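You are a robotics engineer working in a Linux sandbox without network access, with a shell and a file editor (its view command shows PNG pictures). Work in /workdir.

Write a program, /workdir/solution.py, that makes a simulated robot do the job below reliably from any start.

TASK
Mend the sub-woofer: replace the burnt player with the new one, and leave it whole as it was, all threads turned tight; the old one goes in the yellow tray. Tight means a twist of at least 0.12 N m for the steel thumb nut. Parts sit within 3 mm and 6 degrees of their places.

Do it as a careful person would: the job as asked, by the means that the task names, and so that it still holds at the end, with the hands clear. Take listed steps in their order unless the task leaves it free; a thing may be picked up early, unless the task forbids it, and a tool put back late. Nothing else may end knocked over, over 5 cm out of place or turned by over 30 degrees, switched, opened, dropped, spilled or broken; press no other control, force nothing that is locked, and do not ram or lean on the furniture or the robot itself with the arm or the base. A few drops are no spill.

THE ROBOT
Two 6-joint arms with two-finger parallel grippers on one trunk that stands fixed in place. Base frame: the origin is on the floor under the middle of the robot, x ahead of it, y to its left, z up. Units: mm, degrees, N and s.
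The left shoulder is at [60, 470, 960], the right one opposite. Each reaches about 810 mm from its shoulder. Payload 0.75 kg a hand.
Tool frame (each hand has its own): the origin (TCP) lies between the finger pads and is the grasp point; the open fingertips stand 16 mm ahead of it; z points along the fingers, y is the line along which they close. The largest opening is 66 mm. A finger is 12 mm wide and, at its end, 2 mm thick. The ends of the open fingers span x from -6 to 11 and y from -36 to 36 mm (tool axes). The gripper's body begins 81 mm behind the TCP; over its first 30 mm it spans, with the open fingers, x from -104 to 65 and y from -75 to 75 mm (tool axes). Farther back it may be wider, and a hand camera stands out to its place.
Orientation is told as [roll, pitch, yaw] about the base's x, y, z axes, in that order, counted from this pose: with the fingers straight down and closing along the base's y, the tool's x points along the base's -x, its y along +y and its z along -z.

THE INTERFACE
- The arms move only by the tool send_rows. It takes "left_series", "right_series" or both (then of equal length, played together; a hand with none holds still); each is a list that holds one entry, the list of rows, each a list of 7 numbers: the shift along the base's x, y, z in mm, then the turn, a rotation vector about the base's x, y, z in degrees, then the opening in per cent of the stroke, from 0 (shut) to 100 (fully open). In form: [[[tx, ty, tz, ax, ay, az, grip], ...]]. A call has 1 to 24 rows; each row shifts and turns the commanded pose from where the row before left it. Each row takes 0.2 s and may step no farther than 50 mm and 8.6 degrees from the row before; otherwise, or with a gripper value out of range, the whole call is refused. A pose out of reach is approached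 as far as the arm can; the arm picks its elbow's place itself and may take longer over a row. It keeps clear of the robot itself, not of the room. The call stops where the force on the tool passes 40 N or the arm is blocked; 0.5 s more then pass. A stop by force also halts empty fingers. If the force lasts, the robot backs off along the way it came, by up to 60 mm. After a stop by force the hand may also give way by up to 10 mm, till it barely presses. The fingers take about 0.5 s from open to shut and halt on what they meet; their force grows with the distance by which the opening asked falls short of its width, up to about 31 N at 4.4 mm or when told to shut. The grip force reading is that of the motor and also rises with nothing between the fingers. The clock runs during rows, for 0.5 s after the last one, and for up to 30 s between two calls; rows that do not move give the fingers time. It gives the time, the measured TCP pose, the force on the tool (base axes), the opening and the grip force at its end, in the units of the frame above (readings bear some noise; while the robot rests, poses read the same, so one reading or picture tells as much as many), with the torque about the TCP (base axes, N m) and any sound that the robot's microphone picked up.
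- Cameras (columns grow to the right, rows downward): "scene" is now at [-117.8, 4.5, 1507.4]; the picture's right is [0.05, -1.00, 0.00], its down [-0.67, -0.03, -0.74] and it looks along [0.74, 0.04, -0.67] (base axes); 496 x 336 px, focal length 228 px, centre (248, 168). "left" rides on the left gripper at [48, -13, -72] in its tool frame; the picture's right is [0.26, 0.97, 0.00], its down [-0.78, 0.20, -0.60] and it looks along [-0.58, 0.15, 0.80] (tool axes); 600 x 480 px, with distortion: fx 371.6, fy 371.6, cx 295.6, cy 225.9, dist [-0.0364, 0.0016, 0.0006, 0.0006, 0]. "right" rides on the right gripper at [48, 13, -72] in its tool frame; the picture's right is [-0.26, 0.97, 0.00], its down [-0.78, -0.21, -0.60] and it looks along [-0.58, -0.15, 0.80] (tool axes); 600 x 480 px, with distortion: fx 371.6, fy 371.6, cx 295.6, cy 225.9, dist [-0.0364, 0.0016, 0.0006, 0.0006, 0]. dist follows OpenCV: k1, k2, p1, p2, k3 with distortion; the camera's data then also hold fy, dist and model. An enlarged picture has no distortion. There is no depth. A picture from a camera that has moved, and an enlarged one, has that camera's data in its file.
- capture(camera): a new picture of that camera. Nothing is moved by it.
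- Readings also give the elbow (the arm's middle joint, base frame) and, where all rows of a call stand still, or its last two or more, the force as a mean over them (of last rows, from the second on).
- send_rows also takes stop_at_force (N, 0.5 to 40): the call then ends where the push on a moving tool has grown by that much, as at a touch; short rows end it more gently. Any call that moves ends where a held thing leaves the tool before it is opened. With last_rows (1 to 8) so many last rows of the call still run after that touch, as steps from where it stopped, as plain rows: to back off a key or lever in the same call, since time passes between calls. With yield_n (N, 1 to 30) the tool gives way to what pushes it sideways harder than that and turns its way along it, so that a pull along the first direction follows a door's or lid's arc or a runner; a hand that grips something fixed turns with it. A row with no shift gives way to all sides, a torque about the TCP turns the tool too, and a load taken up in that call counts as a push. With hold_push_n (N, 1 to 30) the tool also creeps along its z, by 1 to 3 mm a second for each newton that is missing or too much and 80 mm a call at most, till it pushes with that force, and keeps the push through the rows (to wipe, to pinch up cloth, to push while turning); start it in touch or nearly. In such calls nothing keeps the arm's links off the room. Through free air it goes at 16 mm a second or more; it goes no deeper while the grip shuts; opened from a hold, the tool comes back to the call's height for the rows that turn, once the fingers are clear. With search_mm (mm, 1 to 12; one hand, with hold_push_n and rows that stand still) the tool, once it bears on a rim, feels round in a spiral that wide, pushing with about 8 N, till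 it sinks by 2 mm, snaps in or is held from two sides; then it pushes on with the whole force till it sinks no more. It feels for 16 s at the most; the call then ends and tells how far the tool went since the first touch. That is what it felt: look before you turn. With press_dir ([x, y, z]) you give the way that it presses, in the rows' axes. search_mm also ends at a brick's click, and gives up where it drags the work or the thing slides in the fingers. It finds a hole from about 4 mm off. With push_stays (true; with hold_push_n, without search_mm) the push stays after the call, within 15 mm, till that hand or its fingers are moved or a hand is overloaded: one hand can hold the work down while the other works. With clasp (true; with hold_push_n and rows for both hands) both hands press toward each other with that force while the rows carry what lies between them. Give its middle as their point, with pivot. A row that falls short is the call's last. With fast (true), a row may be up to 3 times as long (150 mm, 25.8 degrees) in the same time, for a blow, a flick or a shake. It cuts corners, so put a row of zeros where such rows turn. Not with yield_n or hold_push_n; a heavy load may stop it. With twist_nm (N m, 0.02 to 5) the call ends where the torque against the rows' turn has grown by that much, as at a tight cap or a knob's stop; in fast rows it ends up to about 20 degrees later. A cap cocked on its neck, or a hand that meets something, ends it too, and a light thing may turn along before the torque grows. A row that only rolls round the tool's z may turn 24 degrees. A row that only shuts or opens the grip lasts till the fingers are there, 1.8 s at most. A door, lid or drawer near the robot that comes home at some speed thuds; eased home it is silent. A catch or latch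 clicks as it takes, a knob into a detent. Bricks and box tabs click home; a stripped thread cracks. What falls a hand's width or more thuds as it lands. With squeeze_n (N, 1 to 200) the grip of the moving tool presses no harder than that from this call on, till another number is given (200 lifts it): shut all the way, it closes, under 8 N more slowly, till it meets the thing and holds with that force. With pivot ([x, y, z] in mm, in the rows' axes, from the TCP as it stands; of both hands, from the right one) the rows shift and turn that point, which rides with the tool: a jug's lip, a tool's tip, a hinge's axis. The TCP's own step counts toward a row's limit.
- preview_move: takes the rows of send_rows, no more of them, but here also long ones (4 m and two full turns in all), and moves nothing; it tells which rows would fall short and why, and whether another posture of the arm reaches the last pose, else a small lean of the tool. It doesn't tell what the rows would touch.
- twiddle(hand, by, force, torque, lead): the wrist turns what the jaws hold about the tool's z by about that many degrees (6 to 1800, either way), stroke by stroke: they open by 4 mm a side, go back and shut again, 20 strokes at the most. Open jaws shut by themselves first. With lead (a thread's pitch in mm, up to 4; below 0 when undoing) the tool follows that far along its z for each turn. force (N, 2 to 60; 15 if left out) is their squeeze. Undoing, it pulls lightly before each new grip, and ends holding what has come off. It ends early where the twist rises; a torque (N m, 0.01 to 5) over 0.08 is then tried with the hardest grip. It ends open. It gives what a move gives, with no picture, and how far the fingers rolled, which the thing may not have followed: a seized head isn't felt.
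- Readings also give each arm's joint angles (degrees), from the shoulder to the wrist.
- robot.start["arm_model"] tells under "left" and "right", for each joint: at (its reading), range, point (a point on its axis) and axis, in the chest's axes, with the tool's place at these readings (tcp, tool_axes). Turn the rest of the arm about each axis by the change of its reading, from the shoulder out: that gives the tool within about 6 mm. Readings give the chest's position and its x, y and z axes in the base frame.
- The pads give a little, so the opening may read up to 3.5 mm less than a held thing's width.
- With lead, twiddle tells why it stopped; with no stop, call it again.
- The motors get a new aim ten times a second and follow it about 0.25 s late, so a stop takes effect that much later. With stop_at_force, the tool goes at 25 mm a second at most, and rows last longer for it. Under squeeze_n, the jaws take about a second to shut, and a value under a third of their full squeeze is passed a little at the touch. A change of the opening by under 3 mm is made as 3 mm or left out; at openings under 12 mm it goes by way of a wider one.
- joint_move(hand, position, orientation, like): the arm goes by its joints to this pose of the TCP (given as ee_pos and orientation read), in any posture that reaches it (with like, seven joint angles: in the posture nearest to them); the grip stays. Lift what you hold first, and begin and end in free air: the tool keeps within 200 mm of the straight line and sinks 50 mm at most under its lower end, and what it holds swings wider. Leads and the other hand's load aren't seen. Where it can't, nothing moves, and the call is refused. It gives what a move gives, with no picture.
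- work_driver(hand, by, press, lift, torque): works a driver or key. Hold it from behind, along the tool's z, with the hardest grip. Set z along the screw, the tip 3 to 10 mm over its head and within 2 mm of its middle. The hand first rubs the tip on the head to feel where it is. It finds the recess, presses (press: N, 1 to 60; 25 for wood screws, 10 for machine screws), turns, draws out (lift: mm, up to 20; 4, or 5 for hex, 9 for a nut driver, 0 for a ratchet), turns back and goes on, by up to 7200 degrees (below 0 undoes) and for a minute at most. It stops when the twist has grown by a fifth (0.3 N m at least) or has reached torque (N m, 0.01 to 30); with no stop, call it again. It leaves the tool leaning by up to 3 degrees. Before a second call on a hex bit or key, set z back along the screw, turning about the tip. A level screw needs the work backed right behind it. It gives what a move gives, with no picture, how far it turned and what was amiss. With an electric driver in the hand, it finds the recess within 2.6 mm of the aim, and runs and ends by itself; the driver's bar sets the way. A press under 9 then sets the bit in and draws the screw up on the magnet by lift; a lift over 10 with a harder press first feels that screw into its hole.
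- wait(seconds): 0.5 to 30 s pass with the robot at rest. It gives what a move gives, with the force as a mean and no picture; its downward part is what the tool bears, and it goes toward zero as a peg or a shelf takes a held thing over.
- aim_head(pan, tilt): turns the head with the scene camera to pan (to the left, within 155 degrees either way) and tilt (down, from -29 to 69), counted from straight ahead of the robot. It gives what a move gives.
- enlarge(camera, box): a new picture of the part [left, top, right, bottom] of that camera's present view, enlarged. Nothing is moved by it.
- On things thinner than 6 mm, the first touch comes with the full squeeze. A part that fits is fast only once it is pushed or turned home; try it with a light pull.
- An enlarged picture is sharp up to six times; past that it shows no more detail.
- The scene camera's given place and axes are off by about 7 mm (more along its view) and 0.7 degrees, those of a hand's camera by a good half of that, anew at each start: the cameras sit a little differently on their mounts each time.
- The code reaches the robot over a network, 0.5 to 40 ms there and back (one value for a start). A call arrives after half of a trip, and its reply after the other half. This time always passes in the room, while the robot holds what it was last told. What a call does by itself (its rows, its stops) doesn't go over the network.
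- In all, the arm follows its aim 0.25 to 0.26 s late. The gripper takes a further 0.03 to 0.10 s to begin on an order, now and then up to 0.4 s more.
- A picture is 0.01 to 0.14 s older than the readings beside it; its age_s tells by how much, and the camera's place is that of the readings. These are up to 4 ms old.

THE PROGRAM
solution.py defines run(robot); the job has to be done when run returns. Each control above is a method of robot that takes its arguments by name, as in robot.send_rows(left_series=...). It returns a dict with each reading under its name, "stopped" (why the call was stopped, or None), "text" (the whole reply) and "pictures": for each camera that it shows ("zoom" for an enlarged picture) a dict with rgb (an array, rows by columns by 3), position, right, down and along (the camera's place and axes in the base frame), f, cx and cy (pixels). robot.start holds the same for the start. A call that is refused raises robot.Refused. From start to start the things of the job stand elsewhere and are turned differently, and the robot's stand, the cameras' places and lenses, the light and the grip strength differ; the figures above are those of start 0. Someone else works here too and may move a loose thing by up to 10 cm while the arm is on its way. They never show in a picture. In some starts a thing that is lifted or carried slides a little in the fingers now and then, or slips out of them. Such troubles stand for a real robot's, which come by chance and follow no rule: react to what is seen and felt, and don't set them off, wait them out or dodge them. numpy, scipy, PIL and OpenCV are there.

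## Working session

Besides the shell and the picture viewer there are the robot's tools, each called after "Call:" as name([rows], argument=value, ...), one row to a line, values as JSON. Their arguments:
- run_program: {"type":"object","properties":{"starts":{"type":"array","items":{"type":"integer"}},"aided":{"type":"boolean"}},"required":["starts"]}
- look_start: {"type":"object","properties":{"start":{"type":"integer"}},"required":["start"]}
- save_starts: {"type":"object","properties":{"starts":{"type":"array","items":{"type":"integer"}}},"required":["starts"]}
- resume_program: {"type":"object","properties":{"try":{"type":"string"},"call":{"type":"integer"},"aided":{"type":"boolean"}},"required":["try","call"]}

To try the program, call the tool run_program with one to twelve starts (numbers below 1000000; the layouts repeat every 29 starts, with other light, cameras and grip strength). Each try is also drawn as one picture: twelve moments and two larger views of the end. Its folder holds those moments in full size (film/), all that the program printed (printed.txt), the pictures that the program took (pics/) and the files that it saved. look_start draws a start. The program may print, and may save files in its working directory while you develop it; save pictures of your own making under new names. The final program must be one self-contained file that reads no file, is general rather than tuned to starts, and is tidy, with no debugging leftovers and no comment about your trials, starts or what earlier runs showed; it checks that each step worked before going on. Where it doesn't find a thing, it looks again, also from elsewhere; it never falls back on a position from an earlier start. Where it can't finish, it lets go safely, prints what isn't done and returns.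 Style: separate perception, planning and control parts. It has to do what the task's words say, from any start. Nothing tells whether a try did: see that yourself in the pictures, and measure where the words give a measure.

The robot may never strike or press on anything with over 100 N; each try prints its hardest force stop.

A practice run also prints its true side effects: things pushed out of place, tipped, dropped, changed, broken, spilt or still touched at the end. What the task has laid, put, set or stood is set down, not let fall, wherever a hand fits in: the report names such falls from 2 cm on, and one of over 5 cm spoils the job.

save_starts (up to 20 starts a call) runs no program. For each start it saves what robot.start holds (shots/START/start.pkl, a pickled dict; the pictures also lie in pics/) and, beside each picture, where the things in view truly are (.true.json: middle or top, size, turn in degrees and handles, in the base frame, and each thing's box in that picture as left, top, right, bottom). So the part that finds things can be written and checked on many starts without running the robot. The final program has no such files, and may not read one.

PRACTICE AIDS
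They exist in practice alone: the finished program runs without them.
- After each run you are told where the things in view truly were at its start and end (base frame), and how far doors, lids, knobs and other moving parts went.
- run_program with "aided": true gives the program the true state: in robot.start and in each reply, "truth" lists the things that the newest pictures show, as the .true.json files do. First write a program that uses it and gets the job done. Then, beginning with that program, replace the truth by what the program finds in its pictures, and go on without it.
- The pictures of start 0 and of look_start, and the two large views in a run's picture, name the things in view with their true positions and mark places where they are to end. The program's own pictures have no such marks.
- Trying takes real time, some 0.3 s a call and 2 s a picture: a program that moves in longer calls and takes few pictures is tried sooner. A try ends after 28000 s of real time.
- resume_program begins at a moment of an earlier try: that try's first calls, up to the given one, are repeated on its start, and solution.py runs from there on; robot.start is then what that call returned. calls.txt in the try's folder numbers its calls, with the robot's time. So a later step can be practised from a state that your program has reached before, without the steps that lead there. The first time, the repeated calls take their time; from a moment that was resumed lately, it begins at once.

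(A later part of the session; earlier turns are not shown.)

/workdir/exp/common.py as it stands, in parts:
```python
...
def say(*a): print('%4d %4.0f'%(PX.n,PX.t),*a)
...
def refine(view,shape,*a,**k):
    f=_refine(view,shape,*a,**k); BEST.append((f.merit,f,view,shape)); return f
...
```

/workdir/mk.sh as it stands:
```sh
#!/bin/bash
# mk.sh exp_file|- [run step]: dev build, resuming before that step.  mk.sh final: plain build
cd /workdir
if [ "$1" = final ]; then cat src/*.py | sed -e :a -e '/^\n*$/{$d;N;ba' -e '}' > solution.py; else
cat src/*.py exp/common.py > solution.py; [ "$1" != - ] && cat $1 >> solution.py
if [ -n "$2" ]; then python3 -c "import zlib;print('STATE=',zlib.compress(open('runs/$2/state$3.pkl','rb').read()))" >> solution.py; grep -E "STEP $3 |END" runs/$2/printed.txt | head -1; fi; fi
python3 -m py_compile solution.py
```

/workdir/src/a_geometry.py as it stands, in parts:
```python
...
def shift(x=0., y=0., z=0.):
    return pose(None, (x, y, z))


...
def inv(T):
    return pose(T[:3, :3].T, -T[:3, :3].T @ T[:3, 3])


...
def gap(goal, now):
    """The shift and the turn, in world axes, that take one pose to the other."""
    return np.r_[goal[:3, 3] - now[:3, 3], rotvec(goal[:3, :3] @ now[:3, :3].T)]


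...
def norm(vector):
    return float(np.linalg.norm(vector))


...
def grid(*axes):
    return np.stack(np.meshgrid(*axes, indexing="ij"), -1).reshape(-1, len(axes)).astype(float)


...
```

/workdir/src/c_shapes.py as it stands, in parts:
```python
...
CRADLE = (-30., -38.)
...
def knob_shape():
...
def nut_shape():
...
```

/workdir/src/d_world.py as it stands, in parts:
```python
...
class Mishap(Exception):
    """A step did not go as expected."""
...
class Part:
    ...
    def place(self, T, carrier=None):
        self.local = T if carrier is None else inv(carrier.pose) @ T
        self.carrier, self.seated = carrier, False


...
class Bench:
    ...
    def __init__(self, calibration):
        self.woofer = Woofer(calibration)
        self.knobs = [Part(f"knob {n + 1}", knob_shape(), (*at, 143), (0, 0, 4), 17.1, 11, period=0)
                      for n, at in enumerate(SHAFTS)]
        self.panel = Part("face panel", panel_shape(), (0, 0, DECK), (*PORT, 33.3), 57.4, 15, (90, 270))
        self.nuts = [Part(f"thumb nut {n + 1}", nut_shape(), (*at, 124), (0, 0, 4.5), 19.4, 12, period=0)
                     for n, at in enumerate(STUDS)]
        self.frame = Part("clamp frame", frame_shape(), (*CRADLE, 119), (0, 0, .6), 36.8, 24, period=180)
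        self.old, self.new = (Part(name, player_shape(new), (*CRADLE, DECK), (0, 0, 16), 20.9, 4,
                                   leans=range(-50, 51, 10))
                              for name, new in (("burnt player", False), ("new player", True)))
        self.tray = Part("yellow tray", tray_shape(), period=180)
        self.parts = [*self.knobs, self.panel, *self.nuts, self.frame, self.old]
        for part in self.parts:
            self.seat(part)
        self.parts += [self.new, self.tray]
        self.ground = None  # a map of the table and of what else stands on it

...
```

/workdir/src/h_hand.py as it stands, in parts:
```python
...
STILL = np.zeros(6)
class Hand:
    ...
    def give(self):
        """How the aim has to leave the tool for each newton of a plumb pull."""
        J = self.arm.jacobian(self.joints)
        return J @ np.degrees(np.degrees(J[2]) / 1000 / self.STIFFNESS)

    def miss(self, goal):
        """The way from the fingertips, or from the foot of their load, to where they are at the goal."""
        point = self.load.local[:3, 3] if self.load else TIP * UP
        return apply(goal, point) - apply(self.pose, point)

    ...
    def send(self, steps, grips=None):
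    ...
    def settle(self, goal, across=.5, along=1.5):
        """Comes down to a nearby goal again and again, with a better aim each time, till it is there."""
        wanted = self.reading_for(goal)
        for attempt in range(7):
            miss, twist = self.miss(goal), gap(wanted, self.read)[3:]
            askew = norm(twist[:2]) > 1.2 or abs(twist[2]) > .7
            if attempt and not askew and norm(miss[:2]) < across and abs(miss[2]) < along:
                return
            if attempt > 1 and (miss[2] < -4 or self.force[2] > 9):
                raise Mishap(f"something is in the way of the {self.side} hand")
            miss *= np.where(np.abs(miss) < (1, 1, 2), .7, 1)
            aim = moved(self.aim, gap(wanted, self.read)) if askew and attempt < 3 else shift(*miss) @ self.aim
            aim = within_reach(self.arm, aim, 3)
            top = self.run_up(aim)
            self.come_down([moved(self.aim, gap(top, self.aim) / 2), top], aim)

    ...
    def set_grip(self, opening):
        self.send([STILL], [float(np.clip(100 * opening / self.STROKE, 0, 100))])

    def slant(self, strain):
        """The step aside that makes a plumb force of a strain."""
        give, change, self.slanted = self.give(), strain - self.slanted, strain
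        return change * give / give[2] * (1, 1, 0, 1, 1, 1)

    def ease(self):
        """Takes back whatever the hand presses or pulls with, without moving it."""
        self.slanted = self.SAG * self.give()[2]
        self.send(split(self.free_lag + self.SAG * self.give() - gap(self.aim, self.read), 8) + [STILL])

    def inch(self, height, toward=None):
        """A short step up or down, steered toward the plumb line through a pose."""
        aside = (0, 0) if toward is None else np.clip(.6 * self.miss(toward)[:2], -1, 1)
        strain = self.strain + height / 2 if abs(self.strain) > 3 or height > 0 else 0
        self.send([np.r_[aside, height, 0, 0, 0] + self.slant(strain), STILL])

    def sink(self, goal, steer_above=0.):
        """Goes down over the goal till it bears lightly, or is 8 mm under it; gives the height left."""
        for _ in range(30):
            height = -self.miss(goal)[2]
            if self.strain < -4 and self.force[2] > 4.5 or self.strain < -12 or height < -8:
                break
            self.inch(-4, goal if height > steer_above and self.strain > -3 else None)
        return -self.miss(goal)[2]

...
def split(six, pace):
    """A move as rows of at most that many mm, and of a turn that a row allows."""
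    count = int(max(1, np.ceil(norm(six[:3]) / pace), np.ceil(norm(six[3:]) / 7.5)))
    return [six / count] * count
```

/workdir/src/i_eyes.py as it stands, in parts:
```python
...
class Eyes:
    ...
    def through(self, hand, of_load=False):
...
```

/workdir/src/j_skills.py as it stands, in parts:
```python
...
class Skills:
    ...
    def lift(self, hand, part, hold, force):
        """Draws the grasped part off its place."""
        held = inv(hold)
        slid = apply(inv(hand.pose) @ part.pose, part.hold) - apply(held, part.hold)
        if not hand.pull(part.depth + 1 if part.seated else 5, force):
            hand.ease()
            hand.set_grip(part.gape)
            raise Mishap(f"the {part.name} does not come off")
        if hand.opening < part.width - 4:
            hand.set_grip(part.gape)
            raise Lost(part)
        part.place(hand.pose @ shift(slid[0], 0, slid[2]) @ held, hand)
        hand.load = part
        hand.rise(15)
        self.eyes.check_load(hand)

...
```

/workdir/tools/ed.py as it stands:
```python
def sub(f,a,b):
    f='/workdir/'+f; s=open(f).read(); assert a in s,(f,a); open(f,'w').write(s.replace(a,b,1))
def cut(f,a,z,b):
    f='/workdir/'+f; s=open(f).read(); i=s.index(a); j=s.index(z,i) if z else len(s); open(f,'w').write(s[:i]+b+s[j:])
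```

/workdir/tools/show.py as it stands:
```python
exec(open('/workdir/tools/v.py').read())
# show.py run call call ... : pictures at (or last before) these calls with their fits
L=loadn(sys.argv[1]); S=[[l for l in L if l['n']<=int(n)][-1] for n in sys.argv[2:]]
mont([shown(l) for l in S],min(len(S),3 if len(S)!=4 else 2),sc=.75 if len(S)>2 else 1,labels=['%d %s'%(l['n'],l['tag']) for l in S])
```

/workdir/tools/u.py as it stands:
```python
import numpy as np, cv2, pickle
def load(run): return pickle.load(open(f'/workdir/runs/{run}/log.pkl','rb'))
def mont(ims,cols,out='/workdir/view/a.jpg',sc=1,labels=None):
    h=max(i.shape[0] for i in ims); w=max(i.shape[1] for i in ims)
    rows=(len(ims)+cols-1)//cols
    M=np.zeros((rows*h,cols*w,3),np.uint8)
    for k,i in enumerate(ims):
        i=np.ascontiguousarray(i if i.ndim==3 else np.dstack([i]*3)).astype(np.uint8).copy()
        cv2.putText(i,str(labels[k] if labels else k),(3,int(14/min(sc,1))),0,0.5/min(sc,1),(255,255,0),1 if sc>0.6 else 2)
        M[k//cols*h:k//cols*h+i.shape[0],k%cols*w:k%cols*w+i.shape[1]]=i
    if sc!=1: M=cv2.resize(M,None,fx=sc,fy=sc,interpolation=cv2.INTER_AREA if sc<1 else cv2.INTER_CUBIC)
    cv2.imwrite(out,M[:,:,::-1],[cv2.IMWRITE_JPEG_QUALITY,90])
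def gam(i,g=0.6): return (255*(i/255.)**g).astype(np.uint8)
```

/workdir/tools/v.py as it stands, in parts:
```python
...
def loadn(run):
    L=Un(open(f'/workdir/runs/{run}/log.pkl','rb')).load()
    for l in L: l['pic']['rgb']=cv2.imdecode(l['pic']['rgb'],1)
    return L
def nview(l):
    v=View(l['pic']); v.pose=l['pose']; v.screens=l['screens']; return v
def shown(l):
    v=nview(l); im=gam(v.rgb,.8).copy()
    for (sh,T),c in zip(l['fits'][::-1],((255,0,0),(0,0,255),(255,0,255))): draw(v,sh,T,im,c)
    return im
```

```bash
cd /workdir; awk '$1>=47 && $1<397' runs/025_start0/printed.txt | sed 's/  */ /g' | grep -v "load\|leg" | head -70; awk '($1>=437&&$1<=442)||($1>=488)' runs/025_start0/rows.txt | sed 's/  */ /g'; rm -f view/a.jpg; python3 tools/show.py 025_start0 47 415 417 411 485 489
```

```text
 48 96 see yellow tray 0.72 [ 3.5 -3.3 -3.6 0.7]
 48 96 see new player 0.00 False
 50 96 see new player 0.54 [596.7 -68.9 742.4]
 50 96 STEP 1 bring the sub-woofer within reach
 52 106 sight m0.56 n265 [ 0.1 -0.3 0.1 -0.1]
 68 126 STEP 2 pull off knob 1
 81 143 ! None heard: pop
 82 144 pull (12, 32) True Fmin -18.7 w 17.0
 91 157 sink left -0.4 xy [-1.1 1.1] F [-3.5 10.1 8.6]
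 95 161 see knob 1 0.66 [ 1.2 -0.5 -1.6 0. ]
 95 161 STEP 3 pull off knob 2
 108 179 ! None heard: pop
 111 182 pull (12, 32) True Fmin -12.3 w 17.0
 122 199 sink left -0.0 xy [-1.4 0.4] F [-9.6 3.3 11.2]
 126 203 see knob 2 0.60 [-0.5 -0.5 0. 0. ]
 126 203 STEP 4 pull off knob 3
 144 225 ! None heard: pop
 144 225 pull (12, 32) True Fmin -21.7 w 17.0
 155 242 sink left -0.1 xy [-2.1 1.5] F [-10.3 3.1 7.9]
 159 246 see knob 3 0.64 [-0.1 0.1 -0.8 0. ]
 159 246 STEP 5 lift off the face panel
 176 271 ! None heard: pop
 178 273 pull (16, 32) True Fmin -18.2 w 57.3
 188 288 sink left -0.3 xy [-2.6 1.6] F [ 1.7 -1.5 15.1]
 192 292 see face panel 0.62 [-1.3 2. -0.2 0. ]
 192 292 STEP 6 undo thumb nut 1
 205 328 sight m0.56 n435 [-0.1 0.4 0. -0.2]
 208 340 sight m0.57 n438 [ 0.2 0.2 -0. -0.1]
 211 351 sight m0.56 n442 [-0.2 0.5 -0. -0.2]
 217 374 sight m0.57 n438 [-0.3 0.4 -0. -0.1]
 244 460 pull (3, 9) True Fmin -6.1 w 19.8
 253 469 pull (13, 14) True Fmin -4.1 w 19.8
 263 484 sink left -2.3 xy [-0.6 0.4] F [ 1.1 -1. 14.6]
 267 488 see thumb nut 1 0.59 [-1.9 3.6 2.7 -0. ]
 267 488 STEP 7 undo thumb nut 2
 277 512 sight m0.54 n397 [-0.8 0.4 0.5 0.4]
 280 524 sight m0.53 n401 [0.2 1.2 0.2 0.3]
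 283 536 sight m0.54 n402 [0.2 0.9 0.3 0.3]
 286 546 sight m0.54 n404 [0.2 0.9 0.2 0.3]
 289 558 sight m0.56 n404 [0.2 1. 0.1 0.3]
 292 568 sight m0.55 n399 [-0. 0.7 0.1 0.1]
 295 579 sight m0.56 n408 [0.2 0.9 0.1 0.3]
 298 590 sight m0.56 n408 [0.5 0.8 0.1 0.3]
 301 601 sight m0.57 n409 [0.1 0.9 0.1 0.1]
 317 649 pull (3, 9) False Fmin -9.9 w 19.8
 319 650 sight m0.56 n419 [0.2 0.6 0. 0.3]
 327 667 pull (3, 9) True Fmin -3.6 w 19.8
 336 675 pull (13, 14) True Fmin -3.3 w 19.8
 346 690 sink left -2.2 xy [-0.6 0.8] F [ 1.1 -0.3 13.7]
 350 694 see thumb nut 2 0.65 [-1.9 3.5 2.6 0. ]
 350 694 STEP 8 lift off the clamp frame
 370 719 pull (25, 32) True Fmin -5.2 w 36.8
 375 726 see face panel 0.60 [-0. 0.2 2.5 0.3]
 380 734 sink left -1.4 xy [-0.7 0.6] F [-4.8 2.3 16.2]
 384 738 see clamp frame 0.66 [ 0.6 -0.3 -0.6 0. ]
 384 738 STEP 9 put the burnt player in the tray
437 827.1 r 8 [-1. -2.4 -2.4 0. 0. 0. ] tip [ -73.2 -148.2 23.4] F [-2.5 -5. 3.1] Tz -0.16 w 20.8 lag [ 0.1 1. 2. 0.3 -0.1 -0.1]
438 829.2 r 8 [0.1 1.2 2. 0. 0. 0. ] tip [ -73.6 -148. 25.5] F [-3.1 -6.8 2.7] Tz -0.11 w 20.8 lag [ 0.5 1.1 -0.1 0. 0. 0. ]
439 830.2 r 2 [ 0.3 0.7 -4. 0. 0. 0. ] tip [ -72.9 -147.3 21.2] F [-3. -5. 3.1] Tz -0.15 w 20.8 lag [-0.3 -0.1 0.3 0.1 0. 0.1]
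440 831.1 r 2 [-0.1 0.2 -4. 0. 0. 0. ] tip [ -72. -146. 20.5] F [-4.6 -6.9 7.1] Tz -0.15 w 20.8 lag [-1. -1.2 -2.9 -0.1 0.3 -0.3]
441 832.1 r 2 [-0.7 -0.6 -4. 0. 0. 0. ] tip [ -71. -144.5 20.6] F [-2.4 -4.8 8.7] Tz -0.11 w 20.8 lag [-2.4 -3.3 -7. -0.5 0.6 -0.3]
442 833.4 r 4 [ 4.4 8.3 15.8 1.6 -1.1 0.5] tip [ -68.4 -140.4 24.5] F [-1.7 -3.8 0. ] Tz -0.06 w 20.8 lag [-0.2 1. 5. 0.5 -0.1 0.1]
488 917.6 l 23 [ 56.4 -9.4 -137.7 1.4 -1.2 55.7] tip [-60.2 164.8 59.2] F [ 0.5 -0.1 3.1] Tz 0.00 w 53.1 lag [ 1. 0.1 0.6 -0.2 -0.2 0.2]
490 919.9 l 8 [ 2.3 -2.5 -28.3 0. 0. 0. ] tip [-57.2 163.4 32.6] F [-1.2 1.3 10.2] Tz 0.04 w 52.5 lag [-0.7 -1.1 -1.9 0. 0.1 -0. ]
491 922.1 l 8 [-0.1 -0.5 -1.2 0. 0. 0. ] tip [-57. 163.2 32.5] F [-4.6 2.7 15.1] Tz 0.02 w 52.2 lag [-0.3 -0.4 -1.1 0. 0.1 -0. ]
```

View /workdir/view/a.jpg

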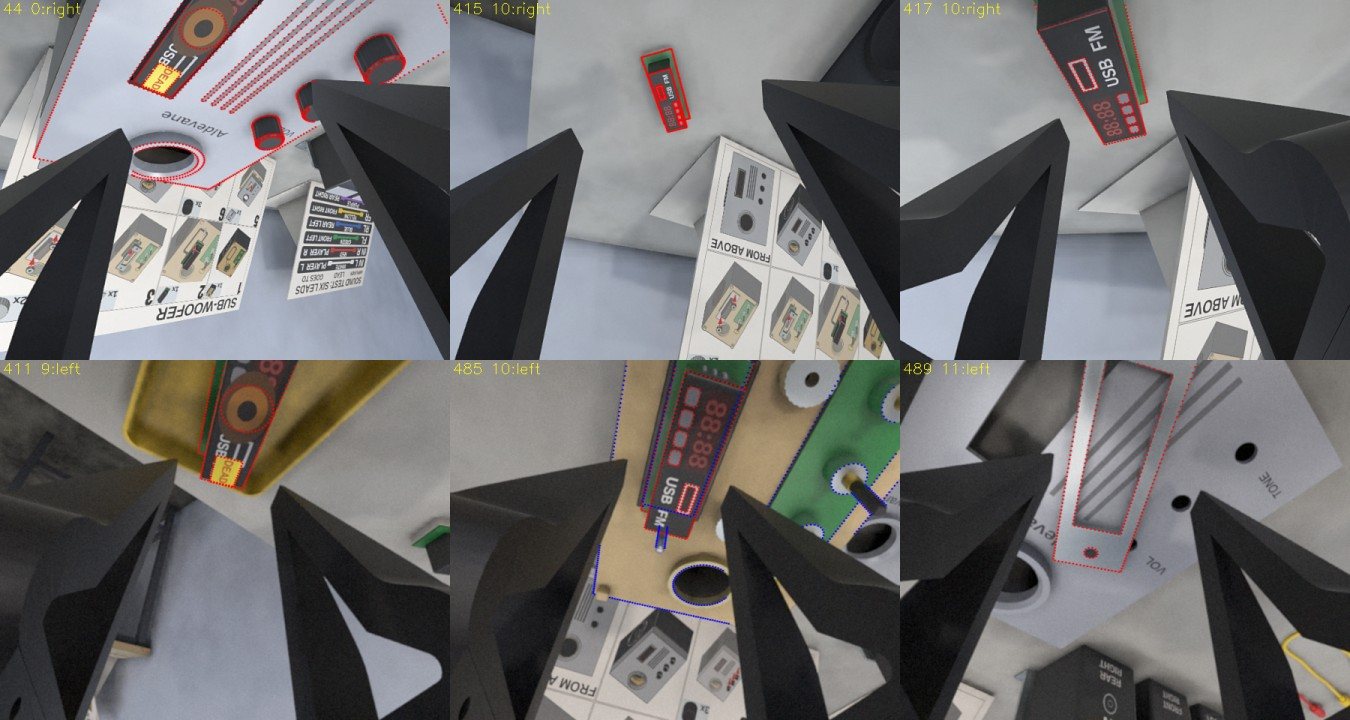

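```bash
cd /workdir && awk '$1<397' runs/025_start0/printed.txt | sed 's/  */ /g' | grep "load"; cat > /tmp/k.py <<'E'
exec(open('/workdir/tools/v.py').read())
np.set_printoptions(precision=1,suppress=True)
L=loadn('025_start0'); ims=[]
for l in L:
    if 'grasp knob' in l['tag'] or 'grasp thumb' in l['tag']:
        v=nview(l); sh=knob_shape() if 'knob' in l['tag'] else nut_shape(); cam=inv(l['mount']); loc=inv(l['tool'])@l['part']
        f=max((refine(v,sh,cam@loc,cam@shift(1.5,0,12),(3,3,3,.3,.3,1),cam@shift(x,0,z)@loc) for x,z in grid((-2,0,2),(-2,0,2))),key=lambda f:f.merit)
        print(l['n'],l['tag'],'%.2f'%f.merit,loc[:3,3],gap(inv(cam)@f.T,loc)[:3])
    if l['tag'] in('6:load','7:load'):
        print(l['n'],gap(l['mount']@l['fits'][-1][1],np.eye(4))[:3]); ims.append(shown(l)[60:360,150:450])
    if l['n'] in(267,350): ims.append(shown(l)[0:300,150:450])
mont(ims,3,sc=1.4)
E
rm -f view/a.jpg; python3 /tmp/k.py;  awk '($1>=258&&$1<=267)' runs/025_start0/rows.txt | sed 's/  */ /g'
```

```text
 84 146 load m0.47 n112 [ 0.4 0.7 -0.6 0.4 -0.1 -0. ] w 17.0
 87 152 load m0.51 n112 [-0. 0. 0. 0.1 0.4 0. ] w 17.0
 113 183 load m0.43 n110 [ 0.1 0.8 -0.7 0.3 -0.1 -0.1] w 17.0
 116 189 load m0.53 n109 [-0.1 0.1 0.4 -0.2 0.5 -0. ] w 17.0
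 146 226 load m0.58 n110 [ 0.4 0.8 -0.3 -0.3 0.7 0. ] w 17.0
 149 233 load m0.55 n109 [ 0.1 0. 0. -0.1 0.1 0. ] w 17.0
 180 274 load m0.51 n231 [ 0.2 0.8 0.3 -0. 0.3 -0.1] w 57.3
 183 281 load m0.60 n231 [-0.1 0.1 0.1 -0. -0.2 0. ] w 57.3
 255 471 load m0.63 n96 [-1.7 1. 0.4 -0.4 -3.8 -0.1] w 19.8
 258 478 load m0.38 n96 [-0.7 0.3 1. -0.8 -0.9 -0.3] w 19.8
 338 677 load m0.62 n98 [-1.4 1.1 0.7 -0.9 -5.1 -0.5] w 19.8
 341 684 load m0.49 n98 [-0.5 0.1 0.8 -0.5 -0.2 -0.2] w 19.8
 372 721 load m0.76 n226 [-1.5 1. 1.6 -0.3 -0.9 0.1] w 36.8
 374 726 load m0.66 n220 [ 0.2 -0.1 -0. -0.2 0.1 -0.2] w 36.8
73 grasp knob 1 0.50 [ 1.4  0.3 19.2] [ 0.4  0.4 -0.7]
102 grasp knob 2 0.55 [ 0.7  0.8 20.1] [ 0.1  0.  -0.8]
132 grasp knob 3 0.54 [ 1.5  0.4 20.2] [ 0.2  0.3 -0.7]
198 grasp thumb nut 1 0.59 [ 1.   0.4 20. ] [ 0.5  0.2 -2.1]
255 [-0.4  1.  20.7]
258 [-1.2  1.3 21.8]
273 grasp thumb nut 2 0.58 [ 1.   0.2 19.5] [ 0.9  0.5 -1.4]
338 [-1.2  1.2 20.1]
341 [-1.8  1.3 20.9]
260 481.4 l 8 [ 3. -3. -17. 0. 0. 0.] tip [-71.9 -2.1 120.7] F [ 0.4 -0.3 2.6] Tz 0.01 w 19.8 lag [ 0.5 -0.8 0.1 0. 0. 0. ]
261 482.4 l 2 [-0.6 0.6 -4. 0. 0. 0. ] tip [-71.9 -2.3 116.7] F [ 0.7 -0.5 1.9] Tz 0.01 w 19.8 lag [-0.5 0.9 0. 0. 0. 0. ]
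262 483.3 l 2 [-0.6 0.7 -4. 0. 0. 0. ] tip [-72.7 -1.5 113.6] F [ 0.2 -0.4 6.2] Tz 0.01 w 19.8 lag [-0.3 0.6 -0.9 0. 0. 0. ]
263 484.3 l 2 [ 0. 0. -4. 0. 0. 0.] tip [-72.4 -1.6 113.5] F [ 1.1 -1. 14.6] Tz 0.05 w 19.8 lag [-0.6 0.7 -4.8 0.1 0.2 0. ]
264 485.4 l 3 [ 2.2 -2.2 9.9 -0.6 -0.7 -0. ] tip [-72.3 -2.1 113.4] F [ 3.1 -2.5 2.1] Tz 0.00 w 19.8 lag [ 1.4 -1. 5.2 -0.4 -0.5 -0. ]
265 486.4 l 1 [0. 0. 0. 0. 0. 0.] tip [-72.6 -2.6 113.4] F [-0.3 -0.2 -0. ] Tz -0.01 w 35.8 lag [ 1.7 -0.4 5.2 -0.3 -0.6 -0. ]
266 488.1 l 6 [ 2.1 -2. 35.1 -0.6 -0.7 -0. ] tip [-72. -3.4 138.3] F [ 1.3 -1.4 -4.2] Tz 0.01 w 35.8 lag [ 3. -1.8 15.5 -1.1 -1.4 -0.1]
```

View /workdir/view/a.jpg

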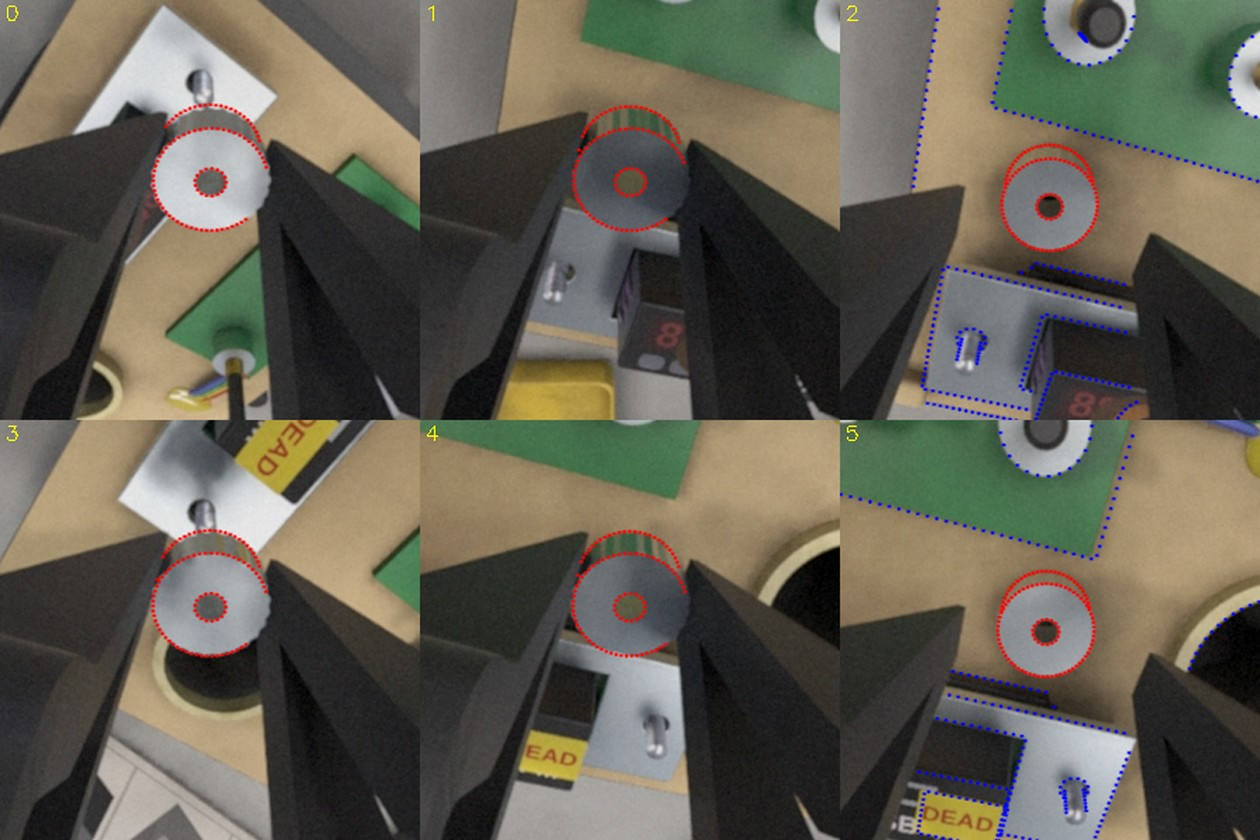

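```bash
cd /workdir && awk '($1>=133&&$1<=144)||($1>=169&&$1<=176)' runs/025_start0/rows.txt | sed 's/  */ /g; s/Tz.*lag/lag/' | cut -d' ' -f1,5- ; python3 - <<'E'
exec(open('tools/ed.py').read())
H='src/h_hand.py'
sub(H,'''            if attempt and not askew and norm(miss[:2]) < across and abs(miss[2]) < along:
                return
            if attempt > 1 and (miss[2] < -4 or self.force[2] > 9):
                raise Mishap(f"something is in the way of the {self.side} hand")
''','''            if attempt and self.force[2] > 7:
                if miss[2] < -3.5:
                    raise Mishap(f"something is in the way of the {self.side} hand")
                goal = shift(z=-miss[2]) @ goal
                miss[2] = (self.force[2] - 5) / 3
            if attempt and not askew and norm(miss[:2]) < across and abs(miss[2]) < along:
                return
''')
cut(H,'    def ease(','    def inch(','''    def ease(self, lift=SAG):
        """Takes back what the hand presses or pulls with. With no lift, it just stays in touch."""
        self.slanted = lift * self.give()[2]
        self.send(split(self.free_lag + lift * self.give() - gap(self.aim, self.read), 8) + [STILL])

''')
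cut(H,'        for _ in range(30):\n            height = -self.miss','        return -self.miss(goal)[2]','''        drag = np.clip(self.force[2], 2, 6)
        for _ in range(30):
            height = -self.miss(goal)[2]
            if self.force[2] > drag + 4 or self.strain < -8 or height < -8:
                break
            self.inch(-4 if height > 6 else -2.5, goal if height > steer_above and self.strain > -3 else None)
''')
sub(H,'self.send([np.r_[aside, height, 0, 0, 0] + self.slant(strain), STILL])','self.send([np.r_[aside, height, 0, 0, 0] + self.slant(strain), STILL])')
J='src/j_skills.py'
sub(J,'''        hand.ease()
        part.place(level''','''        hand.ease(0)
        part.place(level''')
sub('src/d_world.py','(*at, 124), (0, 0, 4.5), 19.4, 12','(*at, 125), (0, 0, 4), 19.4, 11')
sub('src/d_world.py','(*CRADLE, 119), (0, 0, .6)','(*CRADLE, 119), (0, 0, .8)')
E
cat > exp/s.py <<'E'
STOP=13
def after(job):
    h=job.hands['left']; half=np.r_[0,0,0,h.aim[:3,2]]
    say(h.torque,h.opening); h.set_grip(0); say(h.torque,h.opening,h.joints[5]); h.set_grip(28); h.send([-15*half]*2); h.set_grip(0)
    for k in range(14):
        h.send([1.5*half,STILL,STILL]); say(h.torque[2],h.joints[5],h.opening)
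        if h.torque[2]>.35: break
    job.eyes.through(h); print([t for t in PX.truth if 'nut' in t['name']])
E
./mk.sh exp/s.py 025_start0 11
```

```text
133 [ 1.5 -1.8 6.2 -0.5 -0.7 0. ] tip [ -2.1 37. 146.9] F [-4.9 5.1 -3.4] lag [ 1.5 -0.7 6.3 -0.6 -0.6 -0.1]
134 [ 0.3 -0.1 3. -0.1 -0.2 -0. ] tip [ -2.2 37. 146.9] F [-2.5 1.9 -5.5] lag [ 1.9 -0.8 9.3 -0.8 -0.8 -0.1]
135 [ 0.7 -0.3 3. -0.2 -0.3 -0. ] tip [ -2.3 37. 146.8] F [ 3.1 -2.1 -4.3] lag [ 2.6 -1.1 12.4 -0.9 -1.2 -0.1]
136 [ 0.8 -0.3 3. -0.2 -0.3 -0. ] tip [ -2.3 37. 146.8] F [ 3.9 -2.4 -7.6] lag [ 3.3 -1.4 15.4 -1.2 -1.6 0. ]
137 [ 0.7 -0.3 3. -0.2 -0.3 -0. ] tip [ -2.4 37. 146.9] F [ -3.2 2.7 -15.1] lag [ 4.2 -1.7 18.3 -1.4 -1.9 0. ]
138 [ 0.8 -0.3 3. -0.2 -0.3 -0. ] tip [ -2.4 37. 146.8] F [ 0.3 0.2 -13. ] lag [ 4.9 -1.9 21.4 -1.7 -2.2 0. ]
139 [ 0.8 -0.3 3. -0.2 -0.3 -0. ] tip [ -2.4 36.9 146.8] F [ 0.8 -0.3 -16.1] lag [ 5.7 -2.1 24.4 -2. -2.5 0. ]
140 [ 0.8 -0.2 3. -0.2 -0.3 -0. ] tip [ -2.4 36.8 146.8] F [ -1.1 -0.1 -16.6] lag [ 6.5 -2.2 27.4 -2.1 -2.9 0. ]
141 [ 0.8 -0.2 3. -0.2 -0.3 -0. ] tip [ -2.4 36.7 147. ] F [ -3.4 2.1 -20.8] lag [ 7.3 -2.3 30.2 -2.4 -3.2 0. ]
142 [ 0.7 -0.1 3. -0.2 -0.3 -0. ] tip [ -2.5 36.6 147.3] F [ 2.8 -2.1 -18.1] lag [ 8. -2.3 32.9 -2.5 -3.5 0. ]
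143 [ 0.8 -0. 3. -0.2 -0.3 -0. ] tip [ -2.8 36.5 147.5] F [ 1.9 -1.8 -21.7] lag [ 9.1 -2.2 35.7 -2.7 -3.9 0.1]
144 [ 1. 0.1 3. -0.2 -0.3 -0. ] tip [ 4.6 33.3 170.6] F [ 6. -4.5 -1.4] lag [ 3.2 0.6 15.9 -1.3 -1.7 0.2] heard: pop
169 [-0.3 0.7 3. -0.1 -0.2 -0. ] tip [ 62.4 -1.9 144.4] F [ 4.9 -2.9 -6.3] lag [ 0.4 1.7 11.1 -0.6 -1. 0. ]
170 [-0.1 0.5 3. -0.2 -0.3 -0. ] tip [ 62.2 -1.8 144.3] F [ 19.1 -14.6 -2.2] lag [ 0.6 2. 14.2 -0.5 -1.1 0. ]
171 [ 0.1 0.5 3. -0.2 -0.3 -0. ] tip [ 62.2 -1.8 144.4] F [ 15.3 -11.7 -8. ] lag [ 0.6 2.6 17.1 -0.7 -1.4 0. ]
172 [ 0. 0.6 3. -0.2 -0.3 -0. ] tip [ 61.4 0. 144.5] F [ 15.9 -11. -9.9] lag [ 1.5 1.3 20. -0.9 -1.7 -0.5]
173 [ 0.5 -0.4 3. -0.2 -0.3 -0. ] tip [ 60.9 1.6 144.5] F [ 15.7 -10.5 -6.6] lag [ 2.5 -0.5 23. -1.5 -2.1 -0.8]
174 [ 0.8 -1.3 3. -0.2 -0.3 -0. ] tip [ 60.8 1.5 144.7] F [ 0.5 -0.3 -16.6] lag [ 3.4 -1.8 25.8 -1.7 -2.5 -0.8]
175 [ 0.9 -1.3 3. -0.2 -0.3 -0. ] tip [ 60.7 1.6 144.9] F [ -2.4 1. -18.2] lag [ 4.4 -3. 28.6 -1.9 -2.7 -0.8]
176 [ 0.9 -1.3 3. -0.2 -0.3 -0. ] tip [ 62.1 -1.7 156.5] F [ 8.8 -7.9 -4.1] lag [ 3.9 -1.2 20.1 -1.7 -2.3 0.2] heard: pop
 485  907 STEP 11 put back the clamp frame
```

Call:
resume_program(try="025_start0", call=485, aided=true)

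```text
start 0: the program ran to its end; ended at 1001 s after 61 calls; force stops 0; side effects: sub cabinet was pushed out of place; sub nut is still touched; picture: runs/026_start0/film.png
truly, at the start (base frame, mm): new player middle [597.0, -63.0, 756.0], turned 128.0 degrees; sub-woofer face panel middle [495.0, 100.0, 870.0], turned -90.0 degrees; black control knob middle [419.0, 138.0, 890.0], turned -90.0 degrees; black control knob middle [455.0, 138.0, 890.0], turned -90.0 degrees; black control knob middle [491.0, 138.0, 890.0], turned -90.0 degrees; burnt player middle [465.0, 62.0, 866.0], turned -90.0 degrees; yellow tray top [383.0, -103.0, 744.0], turned 105.0 degrees; small sub-woofer middle [495.0, 100.0, 817.0], turned -90.0 degrees; yellow tray middle [383.0, -103.0, 751.0], turned 105.0 degrees
truly, at the end (base frame, mm): new player middle [416.0, 123.0, 866.0], turned -87.0 degrees; clamp frame middle [415.0, 123.0, 861.0], turned -87.0 degrees; steel thumb nut middle [361.0, 121.0, 882.0], turned -55.0 degrees; steel thumb nut middle [450.0, 163.0, 856.0], turned -154.0 degrees; sub-woofer face panel middle [410.0, 323.0, 760.0], turned -89.0 degrees; burnt player middle [386.0, -111.0, 760.0], turned -149.0 degrees; yellow tray top [383.0, -103.0, 744.0], turned 105.0 degrees; small sub-woofer middle [444.0, 163.0, 817.0], turned -87.0 degrees; yellow tray middle [383.0, -103.0, 751.0], turned 105.0 degrees; sub-woofer leaflet middle [759.0, 217.0, 873.0], turned -98.0 degrees; rear right speaker middle [575.0, 475.0, 792.0], turned -90.0 degrees
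 485    0 STEP 11 put back the clamp frame
 487  912   see clamp frame 0.79 [ 0.  -1.2 -0.3  0.1]
 489  917   see clamp frame 0.66 [ 0.3  1.5 -0.2 -0.1]
 494  928   settle 5 [-0.6  0.6 -1.2] [-0.3 -0.5  0. ] slack 246
 500  934   pull (5, 15) True Fmin -5.5 w 36.8
 502  935   load m0.67 n219 [ 0.4  1.  -0.1 -0.  -0.5 -0.1] w 36.8
 504  941   load m0.73 n222 [-0.  -0.  -0.2  0.2  0.2  0.1] w 36.8
 509  950   settle 4 [ 0.1  0.3 -0.1] [ 0.  -0.4  0.6] slack 79
 518  959   sink left -1.8 xy [ 0.2 -0.1] F [ 1.9 -2.   8.8]
 522  962   see clamp frame 0.64 [-0.4  0.5 -0.1 -0. ]
 522  962 STEP 12 screw on thumb nut 1
 525  970   see thumb nut 1 0.61 [0.4 0.7 1.  0. ]
 534  982   pull (5, 15) True Fmin -4.1 w 19.8
 536  983   load m0.45 n97 [-2.5  0.8  1.8  0.2 -2.7 -0. ] w 19.8
 539  990   load m0.56 n97 [-1.3  0.3  1.4 -0.9 -3.1 -0.5] w 19.8
 544  999   settle 4 [ 0.1 -0.1  0.1] [ 0.  -0.1 -0.3] slack 109
 546 1001   sink left 4.1 xy [-0.4  0. ] F [ 0.3 -0.8  8.5]
Traceback (most recent call last):
  File "solution.py", line 1867, in run
    job.attempt(f,*a) if hasattr(job,'attempt') else f(*a)
                                                     ~^^^^
  File "solution.py", line 1752, in fit_nut
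    raise Mishap(f"the {nut.name} does not go on")
<run_path>.Mishap: the thumb nut 1 does not go on
```

```bash
cd /workdir; ls; ls src exp tools; wc -l src/*; cat mk.sh
```

```text
__pycache__
dev.py
exp
mk.sh
old
pics
runs
shots
solution.py
src
start0
tools
view
vis0.py
exp:
common.py
e1.py
e10.py
e11.py
e12.py
e2.py
e3.py
e4.py
e5.py
e6.py
e7.py
e8.py
e9.py
id.py
s.py

src:
a_geometry.py
b_vision.py
c_shapes.py
d_world.py
e_model.py
f_ground.py
g_plan.py
h_hand.py
i_eyes.py
j_skills.py
k_job.py

tools:
ed.py
fingerfit.py
ground.py
idc.py
idv.py
mont.py
show.py
u.py
v.py
   92 src/a_geometry.py
  346 src/b_vision.py
  130 src/c_shapes.py
   98 src/d_world.py
  133 src/e_model.py
   50 src/f_ground.py
  239 src/g_plan.py
  214 src/h_hand.py
  206 src/i_eyes.py
  161 src/j_skills.py
   90 src/k_job.py
 1759 total
#!/bin/bash
# mk.sh exp_file|- [run step]: dev build, resuming before that step.  mk.sh final: plain build
cd /workdir
if [ "$1" = final ]; then cat src/*.py | sed -e :a -e '/^\n*$/{$d;N;ba' -e '}' > solution.py; else
cat src/*.py exp/common.py > solution.py; [ "$1" != - ] && cat $1 >> solution.py
if [ -n "$2" ]; then python3 -c "import zlib;print('STATE=',zlib.compress(open('runs/$2/state$3.pkl','rb').read()))" >> solution.py; grep -E "STEP $3 |END" runs/$2/printed.txt | head -1; fi; fi
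python3 -m py_compile solution.py
```

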